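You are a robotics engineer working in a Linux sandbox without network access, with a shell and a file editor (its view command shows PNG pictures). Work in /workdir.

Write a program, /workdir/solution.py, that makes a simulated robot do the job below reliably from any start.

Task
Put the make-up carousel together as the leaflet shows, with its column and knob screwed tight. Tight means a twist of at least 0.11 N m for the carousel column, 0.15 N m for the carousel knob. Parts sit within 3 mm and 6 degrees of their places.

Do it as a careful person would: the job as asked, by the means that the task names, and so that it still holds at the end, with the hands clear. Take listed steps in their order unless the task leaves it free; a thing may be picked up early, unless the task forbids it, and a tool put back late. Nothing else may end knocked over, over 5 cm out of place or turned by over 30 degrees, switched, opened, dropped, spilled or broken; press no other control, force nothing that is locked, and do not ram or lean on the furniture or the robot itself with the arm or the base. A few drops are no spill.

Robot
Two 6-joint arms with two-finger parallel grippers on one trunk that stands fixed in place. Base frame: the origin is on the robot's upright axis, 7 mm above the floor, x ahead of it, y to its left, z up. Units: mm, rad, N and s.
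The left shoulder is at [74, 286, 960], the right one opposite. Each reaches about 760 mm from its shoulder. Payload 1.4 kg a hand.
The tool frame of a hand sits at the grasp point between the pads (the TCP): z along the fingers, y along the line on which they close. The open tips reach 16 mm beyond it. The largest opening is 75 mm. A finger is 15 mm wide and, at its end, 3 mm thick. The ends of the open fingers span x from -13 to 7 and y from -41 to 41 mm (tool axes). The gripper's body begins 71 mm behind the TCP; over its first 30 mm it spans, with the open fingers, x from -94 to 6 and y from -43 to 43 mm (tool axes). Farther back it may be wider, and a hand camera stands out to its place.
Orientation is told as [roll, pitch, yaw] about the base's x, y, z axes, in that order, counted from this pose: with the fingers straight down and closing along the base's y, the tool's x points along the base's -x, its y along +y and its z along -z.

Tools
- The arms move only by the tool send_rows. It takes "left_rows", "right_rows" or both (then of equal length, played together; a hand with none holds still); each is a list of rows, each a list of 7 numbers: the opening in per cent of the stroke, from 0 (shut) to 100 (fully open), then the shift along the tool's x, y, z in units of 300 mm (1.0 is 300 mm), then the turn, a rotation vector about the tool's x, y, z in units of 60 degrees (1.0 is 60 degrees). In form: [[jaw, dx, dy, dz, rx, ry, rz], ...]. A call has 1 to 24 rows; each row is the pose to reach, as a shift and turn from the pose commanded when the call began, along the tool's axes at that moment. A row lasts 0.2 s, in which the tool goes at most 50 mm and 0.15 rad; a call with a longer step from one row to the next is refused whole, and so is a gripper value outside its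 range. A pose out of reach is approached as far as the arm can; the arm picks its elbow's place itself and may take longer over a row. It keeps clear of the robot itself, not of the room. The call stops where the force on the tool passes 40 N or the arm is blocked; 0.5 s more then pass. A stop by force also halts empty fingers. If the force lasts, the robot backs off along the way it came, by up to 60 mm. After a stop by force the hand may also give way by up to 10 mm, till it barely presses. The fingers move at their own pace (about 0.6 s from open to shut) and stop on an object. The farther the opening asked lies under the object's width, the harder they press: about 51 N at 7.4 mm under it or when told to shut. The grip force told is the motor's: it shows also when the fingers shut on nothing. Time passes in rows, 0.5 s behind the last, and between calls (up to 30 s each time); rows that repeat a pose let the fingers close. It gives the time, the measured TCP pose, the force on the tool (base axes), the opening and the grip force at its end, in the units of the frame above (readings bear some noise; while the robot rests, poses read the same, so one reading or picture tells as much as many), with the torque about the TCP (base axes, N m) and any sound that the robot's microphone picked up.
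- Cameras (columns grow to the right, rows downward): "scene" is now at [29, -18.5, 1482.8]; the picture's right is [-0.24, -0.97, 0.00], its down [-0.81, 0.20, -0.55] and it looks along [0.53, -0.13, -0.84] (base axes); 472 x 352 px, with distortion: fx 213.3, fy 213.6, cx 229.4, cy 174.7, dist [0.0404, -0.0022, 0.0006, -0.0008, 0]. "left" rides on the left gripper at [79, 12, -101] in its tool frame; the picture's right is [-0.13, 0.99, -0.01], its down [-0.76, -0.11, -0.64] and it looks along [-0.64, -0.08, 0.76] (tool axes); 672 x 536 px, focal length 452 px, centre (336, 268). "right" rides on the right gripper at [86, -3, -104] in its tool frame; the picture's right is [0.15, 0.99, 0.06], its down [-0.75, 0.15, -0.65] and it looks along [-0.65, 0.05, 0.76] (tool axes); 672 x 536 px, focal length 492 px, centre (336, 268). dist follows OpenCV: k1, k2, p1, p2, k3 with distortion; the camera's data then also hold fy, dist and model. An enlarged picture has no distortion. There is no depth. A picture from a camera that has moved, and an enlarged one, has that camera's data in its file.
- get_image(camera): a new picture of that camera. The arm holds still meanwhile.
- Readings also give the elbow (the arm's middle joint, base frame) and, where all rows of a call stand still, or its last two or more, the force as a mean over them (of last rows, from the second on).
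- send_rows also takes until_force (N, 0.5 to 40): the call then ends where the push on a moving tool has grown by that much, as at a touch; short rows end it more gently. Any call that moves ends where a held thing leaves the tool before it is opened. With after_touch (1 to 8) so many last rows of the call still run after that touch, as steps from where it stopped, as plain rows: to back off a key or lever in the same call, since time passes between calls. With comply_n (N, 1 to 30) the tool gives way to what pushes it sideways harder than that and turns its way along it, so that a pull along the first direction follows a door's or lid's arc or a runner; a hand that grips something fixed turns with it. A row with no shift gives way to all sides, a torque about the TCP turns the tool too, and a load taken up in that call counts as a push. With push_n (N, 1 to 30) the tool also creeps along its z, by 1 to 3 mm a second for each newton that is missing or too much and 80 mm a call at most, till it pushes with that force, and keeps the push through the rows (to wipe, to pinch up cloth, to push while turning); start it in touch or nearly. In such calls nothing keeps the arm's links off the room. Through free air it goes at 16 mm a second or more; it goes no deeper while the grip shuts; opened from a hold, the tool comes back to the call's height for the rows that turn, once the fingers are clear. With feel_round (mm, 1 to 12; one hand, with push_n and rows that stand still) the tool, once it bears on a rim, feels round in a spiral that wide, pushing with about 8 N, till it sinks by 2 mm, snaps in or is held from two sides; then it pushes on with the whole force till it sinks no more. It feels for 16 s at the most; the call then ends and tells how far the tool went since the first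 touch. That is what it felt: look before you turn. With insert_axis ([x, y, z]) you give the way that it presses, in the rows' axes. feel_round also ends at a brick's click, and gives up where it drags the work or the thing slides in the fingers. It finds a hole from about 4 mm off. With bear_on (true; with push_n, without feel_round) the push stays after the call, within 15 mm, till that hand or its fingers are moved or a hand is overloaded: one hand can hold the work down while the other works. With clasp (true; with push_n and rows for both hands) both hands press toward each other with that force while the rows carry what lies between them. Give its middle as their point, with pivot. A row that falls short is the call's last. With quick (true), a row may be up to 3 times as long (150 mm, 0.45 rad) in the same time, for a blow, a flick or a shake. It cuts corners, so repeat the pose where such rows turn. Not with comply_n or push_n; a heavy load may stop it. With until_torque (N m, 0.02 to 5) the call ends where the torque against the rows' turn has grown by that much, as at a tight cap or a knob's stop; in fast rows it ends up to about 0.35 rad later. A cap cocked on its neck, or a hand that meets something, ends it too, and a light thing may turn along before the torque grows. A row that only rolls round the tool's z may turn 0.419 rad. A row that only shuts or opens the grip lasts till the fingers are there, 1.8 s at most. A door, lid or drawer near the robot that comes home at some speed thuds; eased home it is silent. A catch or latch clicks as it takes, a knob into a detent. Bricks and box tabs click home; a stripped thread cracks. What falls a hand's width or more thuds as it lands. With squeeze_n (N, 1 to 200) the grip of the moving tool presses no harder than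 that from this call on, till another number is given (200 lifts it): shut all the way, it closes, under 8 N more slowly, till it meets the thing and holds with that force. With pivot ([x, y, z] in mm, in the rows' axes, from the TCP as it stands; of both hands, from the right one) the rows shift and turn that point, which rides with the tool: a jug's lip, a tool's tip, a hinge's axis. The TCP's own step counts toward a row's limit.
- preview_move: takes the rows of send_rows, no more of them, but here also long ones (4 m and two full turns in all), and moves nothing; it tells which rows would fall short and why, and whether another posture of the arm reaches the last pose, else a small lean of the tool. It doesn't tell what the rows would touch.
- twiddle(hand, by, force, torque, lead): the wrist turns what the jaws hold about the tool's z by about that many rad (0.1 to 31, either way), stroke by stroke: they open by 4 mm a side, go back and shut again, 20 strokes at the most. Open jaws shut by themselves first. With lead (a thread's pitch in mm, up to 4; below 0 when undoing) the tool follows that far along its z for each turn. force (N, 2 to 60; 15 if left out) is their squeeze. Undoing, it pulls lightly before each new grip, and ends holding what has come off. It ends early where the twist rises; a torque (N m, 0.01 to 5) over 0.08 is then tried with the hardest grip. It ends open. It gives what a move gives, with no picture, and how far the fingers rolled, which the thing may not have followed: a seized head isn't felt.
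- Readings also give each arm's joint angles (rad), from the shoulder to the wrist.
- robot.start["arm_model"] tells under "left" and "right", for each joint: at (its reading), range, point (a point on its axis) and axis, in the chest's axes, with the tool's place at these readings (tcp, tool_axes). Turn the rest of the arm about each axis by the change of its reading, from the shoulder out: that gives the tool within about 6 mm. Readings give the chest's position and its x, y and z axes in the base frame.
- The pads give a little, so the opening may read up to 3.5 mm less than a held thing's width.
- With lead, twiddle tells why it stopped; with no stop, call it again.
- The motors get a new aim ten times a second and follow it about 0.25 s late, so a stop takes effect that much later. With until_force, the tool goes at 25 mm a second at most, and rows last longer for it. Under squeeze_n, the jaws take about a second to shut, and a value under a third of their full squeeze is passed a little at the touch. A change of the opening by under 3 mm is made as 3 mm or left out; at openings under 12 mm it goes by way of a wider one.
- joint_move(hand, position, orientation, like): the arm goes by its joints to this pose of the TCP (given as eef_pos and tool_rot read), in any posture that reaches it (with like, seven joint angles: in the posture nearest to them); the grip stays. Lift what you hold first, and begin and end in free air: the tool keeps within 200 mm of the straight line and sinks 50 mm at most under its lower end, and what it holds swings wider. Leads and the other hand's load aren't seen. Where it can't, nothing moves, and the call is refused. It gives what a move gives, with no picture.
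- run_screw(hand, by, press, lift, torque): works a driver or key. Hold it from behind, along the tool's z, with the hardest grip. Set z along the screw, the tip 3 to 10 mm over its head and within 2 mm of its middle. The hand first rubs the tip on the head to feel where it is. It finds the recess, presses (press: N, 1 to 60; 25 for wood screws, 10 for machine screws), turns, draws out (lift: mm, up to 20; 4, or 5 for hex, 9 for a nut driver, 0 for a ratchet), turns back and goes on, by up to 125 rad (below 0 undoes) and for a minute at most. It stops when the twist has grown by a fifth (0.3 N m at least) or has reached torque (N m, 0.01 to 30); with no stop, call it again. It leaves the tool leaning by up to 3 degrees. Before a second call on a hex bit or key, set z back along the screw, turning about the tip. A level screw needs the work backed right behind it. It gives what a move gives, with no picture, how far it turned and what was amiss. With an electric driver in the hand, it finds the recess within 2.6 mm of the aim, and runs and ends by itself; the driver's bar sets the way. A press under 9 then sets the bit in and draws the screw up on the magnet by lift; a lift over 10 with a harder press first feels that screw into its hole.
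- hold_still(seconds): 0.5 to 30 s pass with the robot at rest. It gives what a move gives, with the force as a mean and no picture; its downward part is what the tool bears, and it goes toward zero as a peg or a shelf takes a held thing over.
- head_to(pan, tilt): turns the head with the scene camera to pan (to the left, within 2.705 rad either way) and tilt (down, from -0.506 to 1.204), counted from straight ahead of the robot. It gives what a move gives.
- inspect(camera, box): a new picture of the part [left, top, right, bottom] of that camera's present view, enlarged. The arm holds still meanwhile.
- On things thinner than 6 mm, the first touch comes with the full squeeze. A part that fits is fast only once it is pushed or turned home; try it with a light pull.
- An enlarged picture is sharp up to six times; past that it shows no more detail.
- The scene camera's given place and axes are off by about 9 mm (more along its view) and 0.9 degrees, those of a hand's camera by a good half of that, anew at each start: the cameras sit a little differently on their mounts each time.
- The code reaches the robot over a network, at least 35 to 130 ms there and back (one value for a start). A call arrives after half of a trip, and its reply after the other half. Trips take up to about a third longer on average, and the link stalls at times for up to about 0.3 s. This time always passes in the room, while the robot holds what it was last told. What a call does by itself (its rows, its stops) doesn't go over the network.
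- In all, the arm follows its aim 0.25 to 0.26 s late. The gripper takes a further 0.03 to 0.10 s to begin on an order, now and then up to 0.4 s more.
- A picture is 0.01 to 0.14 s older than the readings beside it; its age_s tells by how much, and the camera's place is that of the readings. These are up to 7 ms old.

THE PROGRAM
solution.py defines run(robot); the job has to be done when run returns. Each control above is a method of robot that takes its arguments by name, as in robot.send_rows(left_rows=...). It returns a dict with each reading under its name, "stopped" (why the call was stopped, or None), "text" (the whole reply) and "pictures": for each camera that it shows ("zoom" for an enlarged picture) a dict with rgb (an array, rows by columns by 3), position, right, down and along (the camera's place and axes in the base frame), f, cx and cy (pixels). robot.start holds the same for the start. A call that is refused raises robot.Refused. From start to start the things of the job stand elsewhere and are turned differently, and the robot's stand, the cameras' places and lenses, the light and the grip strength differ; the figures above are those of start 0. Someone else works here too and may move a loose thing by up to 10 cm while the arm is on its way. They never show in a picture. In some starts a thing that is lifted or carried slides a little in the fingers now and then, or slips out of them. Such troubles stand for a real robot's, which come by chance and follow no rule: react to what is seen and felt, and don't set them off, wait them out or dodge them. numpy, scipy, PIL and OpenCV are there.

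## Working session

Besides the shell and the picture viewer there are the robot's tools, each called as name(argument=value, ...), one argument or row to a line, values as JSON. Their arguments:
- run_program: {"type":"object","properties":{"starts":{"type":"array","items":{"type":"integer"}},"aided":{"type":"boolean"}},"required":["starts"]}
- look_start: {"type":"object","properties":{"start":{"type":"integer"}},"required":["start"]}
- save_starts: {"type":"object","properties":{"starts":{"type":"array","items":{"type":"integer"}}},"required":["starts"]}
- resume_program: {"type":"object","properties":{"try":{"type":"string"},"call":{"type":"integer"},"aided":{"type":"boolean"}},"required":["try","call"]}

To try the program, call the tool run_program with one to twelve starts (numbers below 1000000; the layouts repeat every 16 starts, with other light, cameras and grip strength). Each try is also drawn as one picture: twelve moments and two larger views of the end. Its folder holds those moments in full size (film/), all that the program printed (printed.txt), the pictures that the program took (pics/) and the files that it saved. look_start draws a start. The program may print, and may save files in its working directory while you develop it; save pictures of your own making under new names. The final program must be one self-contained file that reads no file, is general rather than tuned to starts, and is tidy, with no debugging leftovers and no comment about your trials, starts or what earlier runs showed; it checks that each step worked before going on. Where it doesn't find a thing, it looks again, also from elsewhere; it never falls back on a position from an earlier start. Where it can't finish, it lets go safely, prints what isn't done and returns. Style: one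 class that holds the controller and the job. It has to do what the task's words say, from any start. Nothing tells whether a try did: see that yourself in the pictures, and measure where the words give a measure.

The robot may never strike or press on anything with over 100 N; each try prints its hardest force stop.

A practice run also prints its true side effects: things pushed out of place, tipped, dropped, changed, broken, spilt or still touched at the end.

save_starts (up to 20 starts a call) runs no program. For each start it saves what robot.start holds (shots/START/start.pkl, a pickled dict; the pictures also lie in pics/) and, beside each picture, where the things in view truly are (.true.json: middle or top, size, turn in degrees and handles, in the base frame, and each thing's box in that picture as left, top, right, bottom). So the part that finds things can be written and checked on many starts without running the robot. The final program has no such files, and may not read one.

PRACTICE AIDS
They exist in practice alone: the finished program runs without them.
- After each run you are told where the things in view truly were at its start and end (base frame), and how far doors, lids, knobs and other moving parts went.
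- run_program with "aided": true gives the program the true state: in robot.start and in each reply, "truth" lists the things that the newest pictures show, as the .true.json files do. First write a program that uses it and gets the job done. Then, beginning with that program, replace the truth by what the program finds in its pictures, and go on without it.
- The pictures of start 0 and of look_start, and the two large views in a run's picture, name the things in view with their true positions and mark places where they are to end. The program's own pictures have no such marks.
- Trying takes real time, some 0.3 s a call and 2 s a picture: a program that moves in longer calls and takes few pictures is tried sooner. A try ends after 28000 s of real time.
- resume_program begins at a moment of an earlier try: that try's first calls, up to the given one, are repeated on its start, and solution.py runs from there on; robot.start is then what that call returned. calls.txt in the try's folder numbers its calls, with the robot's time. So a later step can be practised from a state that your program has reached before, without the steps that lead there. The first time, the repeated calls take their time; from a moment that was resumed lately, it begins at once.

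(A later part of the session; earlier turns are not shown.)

```bash
cd /workdir && ls && wc -l src/*.py && cat src/a_geometry.py
```

```text
build.sh
pics
runs
shots
solution.py
src
start0
tmp
tools
  396 src/a_geometry.py
  223 src/b_vision.py
  472 src/c_estimate.py
 1091 total
"""Put the make-up carousel together with two soft arms and three cameras.

One Kalman filter holds the errors of the arms and cameras, the table's height,
the parts' scale and every part's pose. It is fed by fitting the parts' outlines
to the edges in the pictures. Grips and paths are chosen by reach and clearance.

Lengths are in mm, angles in rad. Poses are 4x4 matrices; twists are
(shift, turn). The world frame is the base frame raised to the table top.
"""
import itertools
from types import SimpleNamespace as Record

import cv2
import numpy as np
from scipy.spatial.transform import Rotation

DEG = np.pi / 180
UP = np.array([0.0, 0.0, 1.0])


# ---------------------------------------------------------------- rigid motions

def shift(x=0.0, y=0.0, z=0.0):
    """Translations; the arguments may be arrays."""
    offset = np.stack(np.broadcast_arrays(x, y, z), -1)
    out = np.tile(np.eye(4), offset.shape[:-1] + (1, 1))
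    out[..., :3, 3] = offset
    return out


def turn(axis, angle):
    """Rotations about the axis 'x', 'y' or 'z'; the angle may be an array."""
    i, j = {"x": (1, 2), "y": (2, 0), "z": (0, 1)}[axis]
    out = np.tile(np.eye(4), np.shape(angle) + (1, 1))
    out[..., i, i] = out[..., j, j] = np.cos(angle)
    out[..., j, i] = np.sin(angle)
    out[..., i, j] = -np.sin(angle)
    return out


def inverse(pose):
    return np.linalg.inv(pose)


def apply(pose, points):
    """The points (n, 3) as moved by each of the poses."""
    return points @ np.swapaxes(pose[..., :3, :3], -1, -2) + pose[..., None, :3, 3]


def length(vectors):
    return np.sqrt(np.einsum("...i,...i->...", vectors, vectors))


def unit(vectors):
    return vectors / (length(vectors)[..., None] + 1e-12)


def wrap(angle, period=2 * np.pi):
    return (angle + period / 2) % period - period / 2


def motion(twist):
    """The screw motions that twists (..., 6) stand for."""
    twist = np.asarray(twist, float)
    v, w = twist[..., :3], twist[..., 3:]
    angle = np.maximum(length(w), 1e-4)[..., None]
    across = np.cross(w, v)
    offset = (v + across * (1 - np.cos(angle)) / angle ** 2
              + np.cross(w, across) * (angle - np.sin(angle)) / angle ** 3)
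    out = shift(*np.moveaxis(offset, -1, 0))
    out[..., :3, :3] = Rotation.from_rotvec(w.copy()).as_matrix()
    return out


def turn_vector(pose):
    return Rotation.from_matrix(pose[..., :3, :3].copy()).as_rotvec()


def adjoint(pose):
    """Carries twists from the pose's own frame to the frame it is given in."""
    out = np.zeros((6, 6))
    out[:3, :3] = out[3:, 3:] = pose[:3, :3]
    out[:3, 3:] = np.cross(pose[:3, 3], pose[:3, :3].T).T
    return out


def swing(source, target, point):
    """The least rotation about a point that lays one direction on another."""
    axis = np.cross(source, target)
    w = unit(axis) * np.arctan2(length(axis), np.dot(source, target))
    return shift(*point) @ motion(np.r_[0, 0, 0, w]) @ shift(*-point)


def heading(pose):
    return np.arctan2(pose[..., 1, 0], pose[..., 0, 0])


def straight(start, end, count):
    """Poses on the straight way from start (left out) to end."""
    share = np.arange(1, count + 1)[:, None] / count
    out = start @ motion(share * np.r_[0, 0, 0, turn_vector(inverse(start) @ end)])
    out[:, :3, 3] += share * (end - start)[:3, 3]
    return out


def grid(*axes):
    """All combinations of the axes' values, as one flat array for each axis."""
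    return [a.ravel() for a in np.meshgrid(*axes, indexing="ij")]


# ---------------------------------------------------------------- arms and hands

JOINT_AXES = "zyyyxz"
UPPER_ARM, FOREARM, WRIST = 264.0, 252.3, 74.0
LINKS = [shift(), shift(x=20), shift(z=UPPER_ARM), shift(z=FOREARM), shift(z=WRIST), shift()]
TOOL = shift(44, 0, 166.6)
TOOL_DOWN = turn("y", np.pi)
JOINT_LOW = np.array([-2.5, -1.53, 0.2, -1.29, -1.53, -2.05])
JOINT_HIGH = np.array([2.5, 2.05, 2.81, 1.77, 1.53, 2.05])
JOINT_USUAL = np.array([0, 0.5, 1.26, 0.74, 0, 0])
LINK_WEIGHTS = np.array([13.7, 9.8, 7.8, 5.9])
STROKE = 74.9

# A finger's outline in the hand camera: tool axes, y counted from its pad.
FINGER_OUTSIDE = np.array([(6.2, 21.1, -44), (6, 7.6, -11.5), (5.8, 2.9, 15.5)])
FINGER_BACK = np.array([(6, 0.1, 16), (-5, 0, 16), (-17.7, 0.1, 2.1), (-48.5, 2.1, -32)])

# Spread of each joint's reading error, by term: offset, gain, sine and cosine of
# twice the angle, sag for each N m, and play.
JOINT_ERRORS = 0.01 * np.array([
    [0.7, 0.15, 0.07, 0.07, 0.00, 0.18],
    [0.8, 0.20, 0.07, 0.07, 0.07, 0.00],
    [0.5, 0.30, 0.07, 0.07, 0.08, 0.00],
    [5.0, 0.15, 0.07, 0.07, 0.60, 0.12],
    [3.0, 0.40, 0.25, 0.25, 1.50, 0.10],
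    [5.0, 0.10, 0.05, 0.05, 0.00, 0.05]])
# Spread of the errors in the arm's build: (joint, twist component, spread).
BUILD_ERRORS = [(0, 0, 11), (0, 1, 4), (0, 2, 4), (0, 3, 0.003), (0, 4, 0.016), (1, 0, 1),
                (1, 1, 0.5), (2, 2, 0.7), (2, 5, 0.004), (3, 2, 0.7), (5, 2, 1), (5, 4, 0.002)]
# Spread of the tool's twist that these errors leave unexplained.
DRIFT = np.array([0.45, 0.45, 0.45, 0.0017, 0.0017, 0.0017])


def read_pose(reply, name):
    """An arm's tool pose in the base frame, as its motors tell it."""
    out = shift(*reply[name + "_eef_pos"])
    out[:3, :3] = Rotation.from_euler("xyz", reply[name + "_tool_rot"]).as_matrix()
    return out @ TOOL_DOWN


def joint_frames(base, joints):
    """The frames of an arm's six joints and of its tool, for joints (..., 6)."""
    frames = [base]
    for k, axis in enumerate(JOINT_AXES):
        frames.append(frames[-1] @ LINKS[k] @ turn(axis, joints[..., k]))
    return frames[1:] + [frames[-1] @ TOOL]


def joints_for(base, tool):
    """The joint angles for tool poses; out of reach, the elbow's is below zero."""
    wrist = inverse(base) @ tool @ inverse(TOOL)
    yaw = np.arctan2(wrist[..., 1, 3], wrist[..., 0, 3])
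    wrist = turn("z", -yaw) @ wrist
    pitch = np.arctan2(wrist[..., 0, 2], wrist[..., 2, 2]) % (2 * np.pi)
    out = wrist[..., 0, 3] - LINKS[1][0, 3] - WRIST * np.sin(pitch)
    up = wrist[..., 2, 3] - WRIST * np.cos(pitch)
    cosine = (out ** 2 + up ** 2 - UPPER_ARM ** 2 - FOREARM ** 2) / (2 * UPPER_ARM * FOREARM)
    elbow = np.arccos(np.clip(cosine, -1, 1)) - np.maximum(cosine - 1, 0)
    shoulder = np.arctan2(out, up) - np.arctan2(FOREARM * np.sin(elbow),
                                                UPPER_ARM + FOREARM * np.cos(elbow))
    return np.stack([yaw, shoulder, elbow, pitch - shoulder - elbow,
                     -np.arcsin(np.clip(wrist[..., 1, 2], -1, 1)),
                     np.arctan2(wrist[..., 1, 0], wrist[..., 1, 1])], -1)


def joint_room(joints):
    """How far the tightest joint is from its limit."""
    return np.minimum(joints - JOINT_LOW, JOINT_HIGH - joints).min(-1)


def error_twists(frames, joints, directions):
    """For each joint, the twists that unit errors give the arm beyond it."""
    points = [frame[:3, 3] for frame in frames]
    centres = np.array([(points[1] + points[2]) / 2, (points[2] + points[3]) / 2,
                        points[4], points[5] + 57 * frames[5][:3, 2]])
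    width = JOINT_ERRORS.shape[1]
    twists = np.zeros((6, 6, JOINT_ERRORS.size + len(BUILD_ERRORS)))
    for k, (axis, first) in enumerate(zip(JOINT_AXES, (0, 0, 1, 2, 3, 3))):
        carry = adjoint(frames[k] @ turn(axis, -joints[k]))
        screw = carry[:, 3 + "xyz".index(axis)]
        lever = LINK_WEIGHTS[first:] @ (centres[first:] - points[k]) / 1000
        q = joints[k] - JOINT_USUAL[k]
        load = lever[0] * screw[4] - lever[1] * screw[3]
        terms = [1, q, np.sin(2 * q), np.cos(2 * q), load,
                 np.clip(load / 0.05 - directions[k], -1, 1)]
        twists[k, :, k * width:(k + 1) * width] = np.outer(screw, JOINT_ERRORS[k] * terms)
        for i, (joint, component, spread) in enumerate(BUILD_ERRORS, JOINT_ERRORS.size):
            if joint == k:
                twists[k, :, i] = carry[:, component] * spread
    return twists


def hand_balls(opening, camera):
    """Balls (x, y, z, radius) that fill the hand, in tool axes."""
    balls = []
    for z, thickness, back, count in (
            (14.4, 3.2, -6.5, 4), (11, 3.7, -10, 4), (7, 4.4, -13, 4), (2.5, 5.2, -17.5, 4),
            (-3, 6.1, -22, 4), (-9, 7.2, -28, 4), (-16, 9.5, -34, 4), (-24, 12.8, -41, 4),
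            (-34, 17, -52, 3), (-46, 22, -78, 4), (-62, 34, -94, 4)):
        radius = thickness / 2
        for x, side in zip(*grid(np.linspace(6.5 - radius, back + radius, count), (1, -1))):
            balls.append((x, side * (opening / 2 + radius), z, radius))
    balls += [(x, y, -73, 23) for x, y in zip(*grid((-76, -43, -11), (-29, 0, 29)))]
    balls += [(-44, 0, -108, 33), (-44, 0, -135, 36), (-44, 0, -167, 42)]
    balls += [(x, camera[1] * x / 80, -124, 11) for x in (0, 20, 40, 60)]
    balls += [(camera[0] + 5, camera[1], camera[2] - 18, 18)]
    return np.array(balls, float)


def arm_balls(frames):
    """Balls (x, y, z, radius) along an arm's links."""
    points = [frame[..., :3, 3] for frame in frames]
    centres = np.stack([points[k] + (points[k + 1] - points[k]) * share
                        for k in (1, 2) for share in np.linspace(1 / 6, 1, 6)], -2)
    return np.concatenate([centres, np.full(centres.shape[:-1] + (1,), 45.0)], -1)


def move_balls(pose, balls):
    centres = apply(pose, balls[:, :3])
    return np.concatenate([centres, np.broadcast_to(balls[:, 3:], centres.shape[:-1] + (1,))], -1)


# ---------------------------------------------------------------- the parts

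def segment_edge(start, end, spacing=3.0):
    """Edge points (x, y, z, direction) along a straight edge."""
    start, end = np.array(start, float), np.array(end, float)
    count = max(2, int(length(end - start) / spacing))
    share = (np.arange(count)[:, None] + 0.5) / count
    return np.c_[start + share * (end - start), np.tile(unit(end - start), (count, 1))]


def circle_edge(radius, z, x=0.0):
    """Edge points (x, y, z, direction) along a level circle."""
    a = np.linspace(0, 2 * np.pi, int(9 * np.sqrt(radius)), endpoint=False)
    return np.c_[x + radius * np.cos(a), radius * np.sin(a), z + 0 * a,
                 -np.sin(a), np.cos(a), 0 * a]


def all_round(edges, fold):
    """The edge points, repeated evenly round the z axis."""
    both = np.vstack(edges).reshape(-1, 3)
    return apply(turn("z", np.arange(fold) * 2 * np.pi / fold), both).reshape(-1, 6)


def outline(shape, eye, marked):
    """A part's edge points (x, y, z, direction) for an eye in its own frame."""
    edges = [shape.edges if marked else shape.edges[shape.marks:]]
    bearing, distance = np.arctan2(eye[1], eye[0]), np.hypot(eye[0], eye[1])
    for r0, z0, r1, z1 in shape.walls:
        cosine = (r0 + (eye[2] - z0) * (r1 - r0) / (z1 - z0)) / distance
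        if abs(cosine) < 1:
            for a in bearing + np.arccos(cosine) * np.array([1, -1]):
                edges.append(segment_edge((r0 * np.cos(a), r0 * np.sin(a), z0),
                                          (r1 * np.cos(a), r1 * np.sin(a), z1), 2))
    return np.vstack(edges)


def in_boxes(shape, points):
    """The points (n, 3) in the frame of each of a part's boxes: (boxes, n, 3)."""
    return points @ turn("z", shape.boxes[:, 0])[:, :3, :3]


def distance_to(shape, points):
    """Signed distance of points (n, 3) from a part, in its own frame."""
    distance = np.full(len(points), np.inf)
    for x, y, inner, outer, bottom, top in shape.tubes:
        radius = np.hypot(points[:, 0] - x, points[:, 1] - y)
        across = np.maximum(radius - outer, inner - radius) if inner else radius - outer
        along = np.maximum(points[:, 2] - top, bottom - points[:, 2])
        distance = np.minimum(distance, np.where(
            (across > 0) & (along > 0), np.hypot(across, along), np.maximum(across, along)))
    for box, local in zip(shape.boxes, in_boxes(shape, points)):
        beyond = np.maximum(box[1:4] - local, local - box[4:])
        distance = np.minimum(distance,
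                              length(np.maximum(beyond, 0)) + np.minimum(beyond.max(1), 0))
    return distance


def hidden_by_part(shape, points, eye, margin):
    """Which of the points a part, grown by margin, hides from the eye."""
    hidden = np.zeros(len(points), bool)
    rays = eye - points + 1e-9
    for x, y, inner, outer, bottom, top in shape.tubes:
        ends = (np.array([[bottom - margin], [top + margin]]) - points[:, 2]) / rays[:, 2]
        first, last = np.sort(np.clip(ends, 0, 1), axis=0)
        start, flat = points[:, :2] - (x, y), rays[:, :2]
        nearest = np.clip(-(start * flat).sum(1) / (flat * flat).sum(1), first, last)
        radii = length(start + np.array([first, last, nearest])[..., None] * flat)
        hidden |= (last > first) & (radii[2] < outer + margin) & (radii.max(0) > inner - margin)
    if len(shape.boxes):
        start, way = in_boxes(shape, points), in_boxes(shape, rays) + 1e-9
        low = (shape.boxes[:, None, 1:4] - margin - start) / way
        high = (shape.boxes[:, None, 4:] + margin - start) / way
        first = np.maximum(np.minimum(low, high).max(2), 0)
        hidden |= (first < np.minimum(np.maximum(low, high).min(2), 1)).any(0)
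    return hidden


def hidden_by_balls(balls, points, eye):
    """Which of the points lie behind one of the balls, seen from the eye."""
    rays, centres = points - eye, balls[:, :3] - eye
    along = unit(rays) @ centres.T
    missed = length(centres) ** 2 - along ** 2
    return ((missed < (balls[:, 3] * 1.1 + 1.5) ** 2) & (along > 30)
            & (along < length(rays)[:, None])).any(1)


def make_shape(colour, tubes=(), boxes=(), circles=(), walls=(), marks=(), fold=1):
    """A part at scale 1, standing on its origin.

    Its body is made of tubes (x, y, inner and outer radius, bottom, top) and of
    boxes (yaw, low corner, high corner). Its outline is made of circles (radius,
    z), of the flanks of round walls (radius and z at both ends), and of marks:
    edges that come fold times round the axis and tell how it is turned.
    """
    tubes, boxes = np.reshape(tubes, (-1, 6)), np.reshape(boxes, (-1, 7))
    marks = all_round(marks, fold) if len(marks) else np.zeros((0, 6))
    edges = np.vstack([marks] + [circle_edge(*circle) for circle in circles])
    radius, height = length(edges[:, :2]).max(), max([*tubes[:, 5], *boxes[:, 6]])
    shape = Record(colour=colour, tubes=tubes, boxes=boxes, edges=edges, marks=len(marks),
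                   walls=walls, fold=fold, radius=radius, height=height)
    points = np.random.default_rng(0).uniform((-radius, -radius, 0), (radius, radius, height),
                                              (4000, 3))
    shape.inside = points[distance_to(shape, points) < -0.5][:60]
    shape.pieces = [np.vstack([circle_edge(outer, z)[:, :3] for z in heights]) + (x, y, 0)
                    for x, y, _, outer, *heights in tubes] or [edges[:, :3]]
    return shape


def rib_edges():
    edges = []
    for side, (root, end) in itertools.product((1, -1), ((20, 27), (91, 84))):
        edges.append(segment_edge((root, side * 5.25, 28), (end, side * 5.25, 28), 2.3))
        edges += [segment_edge((end, side * y, 4), (end, side * y, z), 5)
                  for y, z in ((5.15, 28), (1.75, 24))]
    return edges


def divider_edges():
    corners = [(-35, 0), (-35, 44), (-34.2, 47), (-32, 49.2), (-29, 50)]
    corners += [(-x, z) for x, z in corners[::-1]]
    return [segment_edge((a[0], 1.5, a[1]), (b[0], 1.5, b[1]))
            for a, b in zip(corners, corners[1:] + corners[:1])]


SEAT_OFFSET = 47.0
SLOT_OFFSET = 55.5
SEATS = turn("z", np.arange(3) * 120 * DEG) @ shift(SEAT_OFFSET, 0, 4)
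SLOTS = turn("z", np.arange(6) * 60 * DEG) @ shift(SLOT_OFFSET, 0, 4)
SHAPES = {
    "foot": make_shape(
        "pale", tubes=[(0, 0, 0, 72, 0, 8), (0, 0, 0, 66, 8, 14), (0, 0, 0, 8, 13, 45),
                       (0, 0, 0, 5.4, 44, 48)],
        circles=[(72, 0), (72, 8), (66, 14), (5.4, 48)], walls=[(8, 16, 8, 44)]),
    "ring": make_shape(
        "pale", tubes=[(0, 0, 8.5, 24, 0, 11)], circles=[(24, 11), (8.5, 11), (8.5, 0)]),
    "lower tier": make_shape(
        "pink", tubes=[(0, 0, 0, 94, 0, 4), (0, 0, 91, 94, 0, 28), (0, 0, 0, 20, 0, 36),
                       (0, 0, 0, 4, 35, 48)],
        boxes=[(k * 60 * DEG, r, y, 4, r + 7, y + 3.4, 27)
               for k in range(6) for r in (20, 84) for y in (-5.15, 1.75)],
        circles=[(94, 0), (94, 28), (91, 28), (91, 4), (20, 36)], walls=[(4, 37, 4, 46)],
        marks=rib_edges(), fold=6),
    "divider": make_shape(
        "plum", boxes=[(0, -35, -1.5, 0, 35, 1.5, 45), (0, -31, -1.5, 0, 31, 1.5, 50)],
        marks=divider_edges(), fold=2),
    "column": make_shape(
        "gold", tubes=[(0, 0, 0, 15, 0, 6), (0, 0, 0, 12.6, 1, 83), (0, 0, 0, 15, 78, 84),
                       (0, 0, 0, 3.8, 83, 108)],
        circles=[(15, 0), (15, 6), (15, 78), (15, 84), (4, 0)],
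        walls=[(15, 0, 15, 6), (12.8, 7, 12.8, 77), (15, 78, 15, 84), (3.8, 85, 3.8, 107)]),
    "upper tier": make_shape(
        "pink", tubes=[(0, 0, 4.35, 74, 0, 4), (0, 0, 71, 74, 0, 20), (0, 0, 4.35, 15, 0, 10)]
        + [(*seat[:2, 3], 22, 24, 3, 13) for seat in SEATS],
        circles=[(74, 0), (74, 20), (71, 20), (71, 4), (15, 10), (4.35, 10)],
        marks=[circle_edge(24, 13, SEAT_OFFSET), circle_edge(20.6, 4, SEAT_OFFSET)], fold=3),
    "knob": make_shape(
        "gold", tubes=[(0, 0, 0, 12, 0, 3), (0, 0, 0, 8, 1, 41), (0, 0, 0, 13.6, 22, 37)],
        circles=[(12, 0), (13.6, 22), (13.6, 37), (4, 0)],
        walls=[(12, 2.8, 8, 8), (8, 8, 8, 18), (13.65, 22, 13.65, 37)]),
    "cup": make_shape(
        "pale", tubes=[(0, 0, 17.8, 20, 0, 60), (0, 0, 0, 20, 0, 3)],
        circles=[(20, 60), (17.8, 60), (20, 0)], walls=[(20, 0, 20, 60)]),
}
COUNTS = {"divider": 6, "cup": 3}
```

```bash
cd /workdir && cat src/b_vision.py
```

```text
# ---------------------------------------------------------------- pictures

def camera_pose(picture):
    out = shift(*picture["position"])
    axes = np.c_[picture["right"], picture["down"], picture["along"]]
    out[:3, :3] = Rotation.from_matrix(axes).as_matrix()
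    return out


def make_view(picture, arm=None):
    """A picture without distortion; arm is the one that carries its camera."""
    image = cv2.GaussianBlur(np.asarray(picture["rgb"], np.float32), (0, 0), 0.7)
    return Record(image=image, size=np.array(image.shape[1::-1]), f=picture["f"],
                  centre=np.array([picture["cx"], picture["cy"]]) - 0.5,
                  given=camera_pose(picture), arm=arm, fields={})


def project(view, points):
    """The pixels of points that are given in the camera's frame."""
    return points[..., :2] / np.maximum(points[..., 2:], 1) * view.f + view.centre


def in_picture(view, pixels, border=3):
    return ((pixels > border) & (pixels < view.size - 1 - border)).all(-1)


def sample(image, pixels):
    """The image at pixels (rows, columns, 2); zero outside of it."""
    return cv2.remap(image, pixels.astype(np.float32), None, cv2.INTER_LINEAR)


def edge_directions(image):
    """For each pixel, how strong an edge it is on and which way that runs."""
    dx, dy = (cv2.Sobel(image, -1, *order, scale=1 / 8) for order in ((1, 0), (0, 1)))
    xx, yy, xy = (cv2.transform(a * b, np.ones((1, 3))) for a, b in ((dx, dx), (dy, dy), (dx, dy)))
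    energy = xx + yy + 1e-3
    cosine, sine = (yy - xx) / energy, -2 * xy / energy
    strength = energy / (energy + 12 + cv2.GaussianBlur(energy, (0, 0), 2) / 2)
    return cv2.merge([strength * wave
                      for wave in (cosine, sine, 2 * cosine ** 2 - 1, 2 * sine * cosine)])


def edge_field(view, blur):
    if not view.fields:
        view.fields[0] = edge_directions(view.image)
    if blur not in view.fields:
        view.fields[blur] = cv2.GaussianBlur(view.fields[0], (0, 0), blur)
    return view.fields[blur]


def edge_match(view, edges, poses, blur):
    """How well the edge points lie on the picture's edges, for each of the poses."""
    count = len(edges)
    ends = np.r_[edges[:, :3], edges[:, :3] + edges[:, 3:]]
    ends = np.c_[ends, np.ones(2 * count)].T.astype(np.float32)
    lens = np.array([[view.f, 0, view.centre[0]], [0, view.f, view.centre[1]], [0, 0, 1]])
    scores = []
    for first in range(0, len(poses), 1000):
        rows = (lens @ poses[first:first + 1000, :3]).astype(np.float32)
        depth = np.maximum(rows[:, 2] @ ends, 1)
        u, v = rows[:, 0] @ ends / depth, rows[:, 1] @ ends / depth
        du, dv = u[:, count:] - u[:, :count], v[:, count:] - v[:, :count]
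        square = du * du + dv * dv + 1e-9
        cosine, sine = (du * du - dv * dv) / square, 2 * du * dv / square
        field = cv2.remap(edge_field(view, blur), u[:, :count], v[:, :count], cv2.INTER_NEAREST)
        scores.append((field[..., 0] * cosine + field[..., 1] * sine
                       + field[..., 2] * (2 * cosine * cosine - 1)
                       + field[..., 3] * (2 * sine * cosine)).mean(1))
    return np.concatenate(scores) * np.hypot(blur, 1) / 2


def thinned(rows, count):
    """At most count of the rows, spread evenly over them."""
    return rows[np.linspace(0, len(rows) - 1, min(count, len(rows))).astype(int)]


def edge_geometry(view, edges, pose):
    """Pixels and normals of edge points, and their slopes by twist and by growth."""
    points = apply(pose, edges[:, :3])
    pixels = project(view, points)
    along = unit(project(view, points + 0.1 * edges[:, 3:] @ pose[:3, :3].T) - pixels)
    normals = np.c_[along[:, 1], -along[:, 0]]
    depth = points[:, 2:]
    pull = np.c_[normals, -(normals * points[:, :2] / depth).sum(1)] * view.f / depth
    pull = pull @ pose[:3, :3]
    return pixels, normals, np.c_[pull, np.cross(edges[:, :3], pull), (pull * edges[:, :3]).sum(1)]


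def nearest_edges(view, pixels, normals, reach):
    """For each half pixel along the normals, the nearest edge's offset and strength."""
    offsets = np.arange(-reach - 1, reach + 1.01, 0.5)
    line = pixels[:, None] + normals[:, None] * offsets[:, None]
    beside = (normals[:, ::-1] * (1, -1))[:, None]
    colours = sum(sample(view.image, line + k * beside) for k in (-1, 0, 1)) / 3
    slope = length(colours[:, 2:] - colours[:, :-2]) * in_picture(view, line[:, 1:-1], 1)
    before, here, after = slope[:, :-2], slope[:, 1:-1], slope[:, 2:]
    offsets = offsets[2:-2]
    nearby = cv2.dilate(slope, np.ones((1, 11)))[:, 1:-1]
    peak = (here >= before) & (here > after) & (here > np.maximum(2.5, 0.12 * nearby))
    exact = offsets + 0.25 * (before - after) / np.minimum(before - 2 * here + after, -1e-6)
    index = np.arange(len(offsets))
    left = np.maximum.accumulate(np.where(peak, index, -999), axis=1)
    right = np.minimum.accumulate(np.where(peak, index, 999)[:, ::-1], axis=1)[:, ::-1]
    nearest = np.where(index - left < right - index, left, right).clip(0, index[-1])
    return (np.take_along_axis(np.where(peak, exact, 99), nearest, 1),
            np.take_along_axis(peak * here / (here + 3), nearest, 1))


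def snap(view, edges, pose, root, starts, widths):
    """Slide an outline onto the picture's edges from each start; keep the best.

    The outline's twist and growth are root @ u, where u has a unit normal prior.
    """
    origin = starts[0]
    change = root @ origin
    pixels, normals, slopes = edge_geometry(view, edges, displaced(pose, change))
    slopes = slopes @ root
    reach = int(min(np.abs((starts - origin) @ slopes.T).max() + 2.5 * widths[0] + 1, 20))
    offsets, strengths = nearest_edges(view, pixels, normals, reach)
    rows, u = np.arange(len(edges)), starts.copy()
    products = (slopes[:, :, None] * slopes[:, None]).reshape(len(edges), -1)
    independent = min(1.0, 60 / len(edges))
    for width in widths:
        expected = (u - origin) @ slopes.T
        column = np.round((expected + reach) * 2).astype(int).clip(0, 4 * reach)
        miss = offsets[rows, column] - expected
        weight = strengths[rows, column] / (1 + (miss / width) ** 2) ** 2
        trust = weight * independent / (0.6 * width) ** 2
        information = (trust @ products).reshape(-1, 7, 7) + np.eye(7)
        u += np.linalg.solve(information, ((trust * miss) @ slopes - u)[..., None])[..., 0]
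    scores = weight.mean(1) - (u * u).sum(1) / (4 * len(edges) * independent)
    best = scores.argmax()
    return Record(u=u[best], information=information[best], score=scores[best],
                  weights=weight[best])


def displaced(pose, change):
    """The pose after twists in its own frame, with its axes stretched by the growth."""
    out = pose @ motion(change[..., :6])
    out[..., :3, :3] *= 1 + change[..., 6, None, None]
    return out


def fit_outline(view, edges_at, pose, spread, random):
    """Find an outline in a picture, near the pose expected in the camera's frame.

    edges_at gives its visible edge points at a pose; spread is the covariance of
    its twist and growth. Gives None where too little of it is in sight.
    """
    edges = edges_at(pose)
    if len(edges) < 12:
        return None
    root = np.linalg.cholesky(spread)
    slopes = edge_geometry(view, edges, pose)[2] @ root
    squares, axes = np.linalg.eigh(slopes.T @ slopes / len(edges))

    def around(centres, pixels, count):
        """Guesses near the centres that move the outline by about so many pixels."""
        steps = random.normal(size=(count, len(centres), 7)) / np.sqrt(1 + squares / pixels ** 2)
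        steps[0] = 0
        return (centres + steps @ axes.T).reshape(-1, 7)

    guesses = np.zeros((1, 7))
    if squares[-1] > 9:
        few = thinned(edges, 70)
        count = int(np.clip(40 * np.sqrt(1 + squares / 9).prod(), 200, 4000))
        pool = around(guesses, 1e3, count) * 1.2
        for blur, keep in ((4, 24), (4, 12), (1.5, 6), (1.5, 3)):
            match = edge_match(view, few, displaced(pose, pool @ root.T), blur)
            pool = pool[np.argsort(0.004 * (pool * pool).sum(1) - match)[:200]]
            guesses = []
            while len(pool) and len(guesses) < keep:
                guesses.append(pool[0])
                pool = pool[((pool - pool[0]) @ axes) ** 2 @ squares > blur ** 2 + 4]
            guesses = np.array(guesses)
            pool = around(guesses, blur, 50)
    pixels = min(2.5, np.sqrt(squares[-1]))
    best = max((snap(view, thinned(edges, 200), pose, root, around(guess[None], 2 * pixels, 40),
                     (3, 2, 1.5, 1, 1, 0.8)) for guess in guesses), key=lambda fit: fit.score)
    if (best.u @ axes) ** 2 @ squares > 4:
        edges = edges_at(pose @ motion((root @ best.u)[:6]))
        if len(edges) < 12:
            return None
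    best = snap(view, edges, pose, root, around(best.u[None], pixels / 2, 16), (1.5, 1, 0.8, 0.8))
    best = snap(view, edges, pose, root, best.u[None], (0.8, 0.8, 0.8))
    unroot = np.linalg.inv(root)
    return Record(score=best.score, weights=best.weights, edges=edges,
                  pose=displaced(pose, root @ best.u), pull=unroot.T @ best.information @ best.u,
                  information=unroot.T @ (best.information - np.eye(7)) @ unroot)


MAP_CELL, MAP_CORNER = 3, np.array([150, -800])
MAP_POINTS = np.dstack([*(np.indices((280, 500)) * MAP_CELL + MAP_CORNER[:, None, None]),
                        np.zeros((280, 500))])


def on_map(values, points):
    """A table map's values under points in the world."""
    cells = ((points[..., :2] - MAP_CORNER) / MAP_CELL).round().astype(int)
    cells = cells.clip(0, np.array(values.shape) - 1)
    return values[cells[..., 0], cells[..., 1]]


def tints(colours):
    """Brightness, redness and blueness of colours, on log scales."""
    logs = np.log(colours + 4)
    return np.stack([logs[..., 1], logs[..., 0] - logs[..., 1], logs[..., 2] - logs[..., 1]], -1)


def has_colour(colour, tint):
    """Which tints, counted from the table's, can belong to a part of that colour."""
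    bright, red, blue = np.moveaxis(tint, -1, 0)
    if colour == "pink":
        return (red > 0.11) & (blue > 0) & (bright > -1)
    if colour == "plum":
        return (red > 0.14) & (red + blue > 0.1) & (blue > -0.3) & (bright < -0.2)
    if colour == "gold":
        return (blue < -0.18) & (red + blue < 0)
    if colour == "table":
        return (abs(red + bright / 10) < 0.07) & (abs(blue) < 0.11) & (abs(bright + 0.35) < 0.55)
    return (red < 0.15) & (blue > -0.15) & (bright > -1)
```

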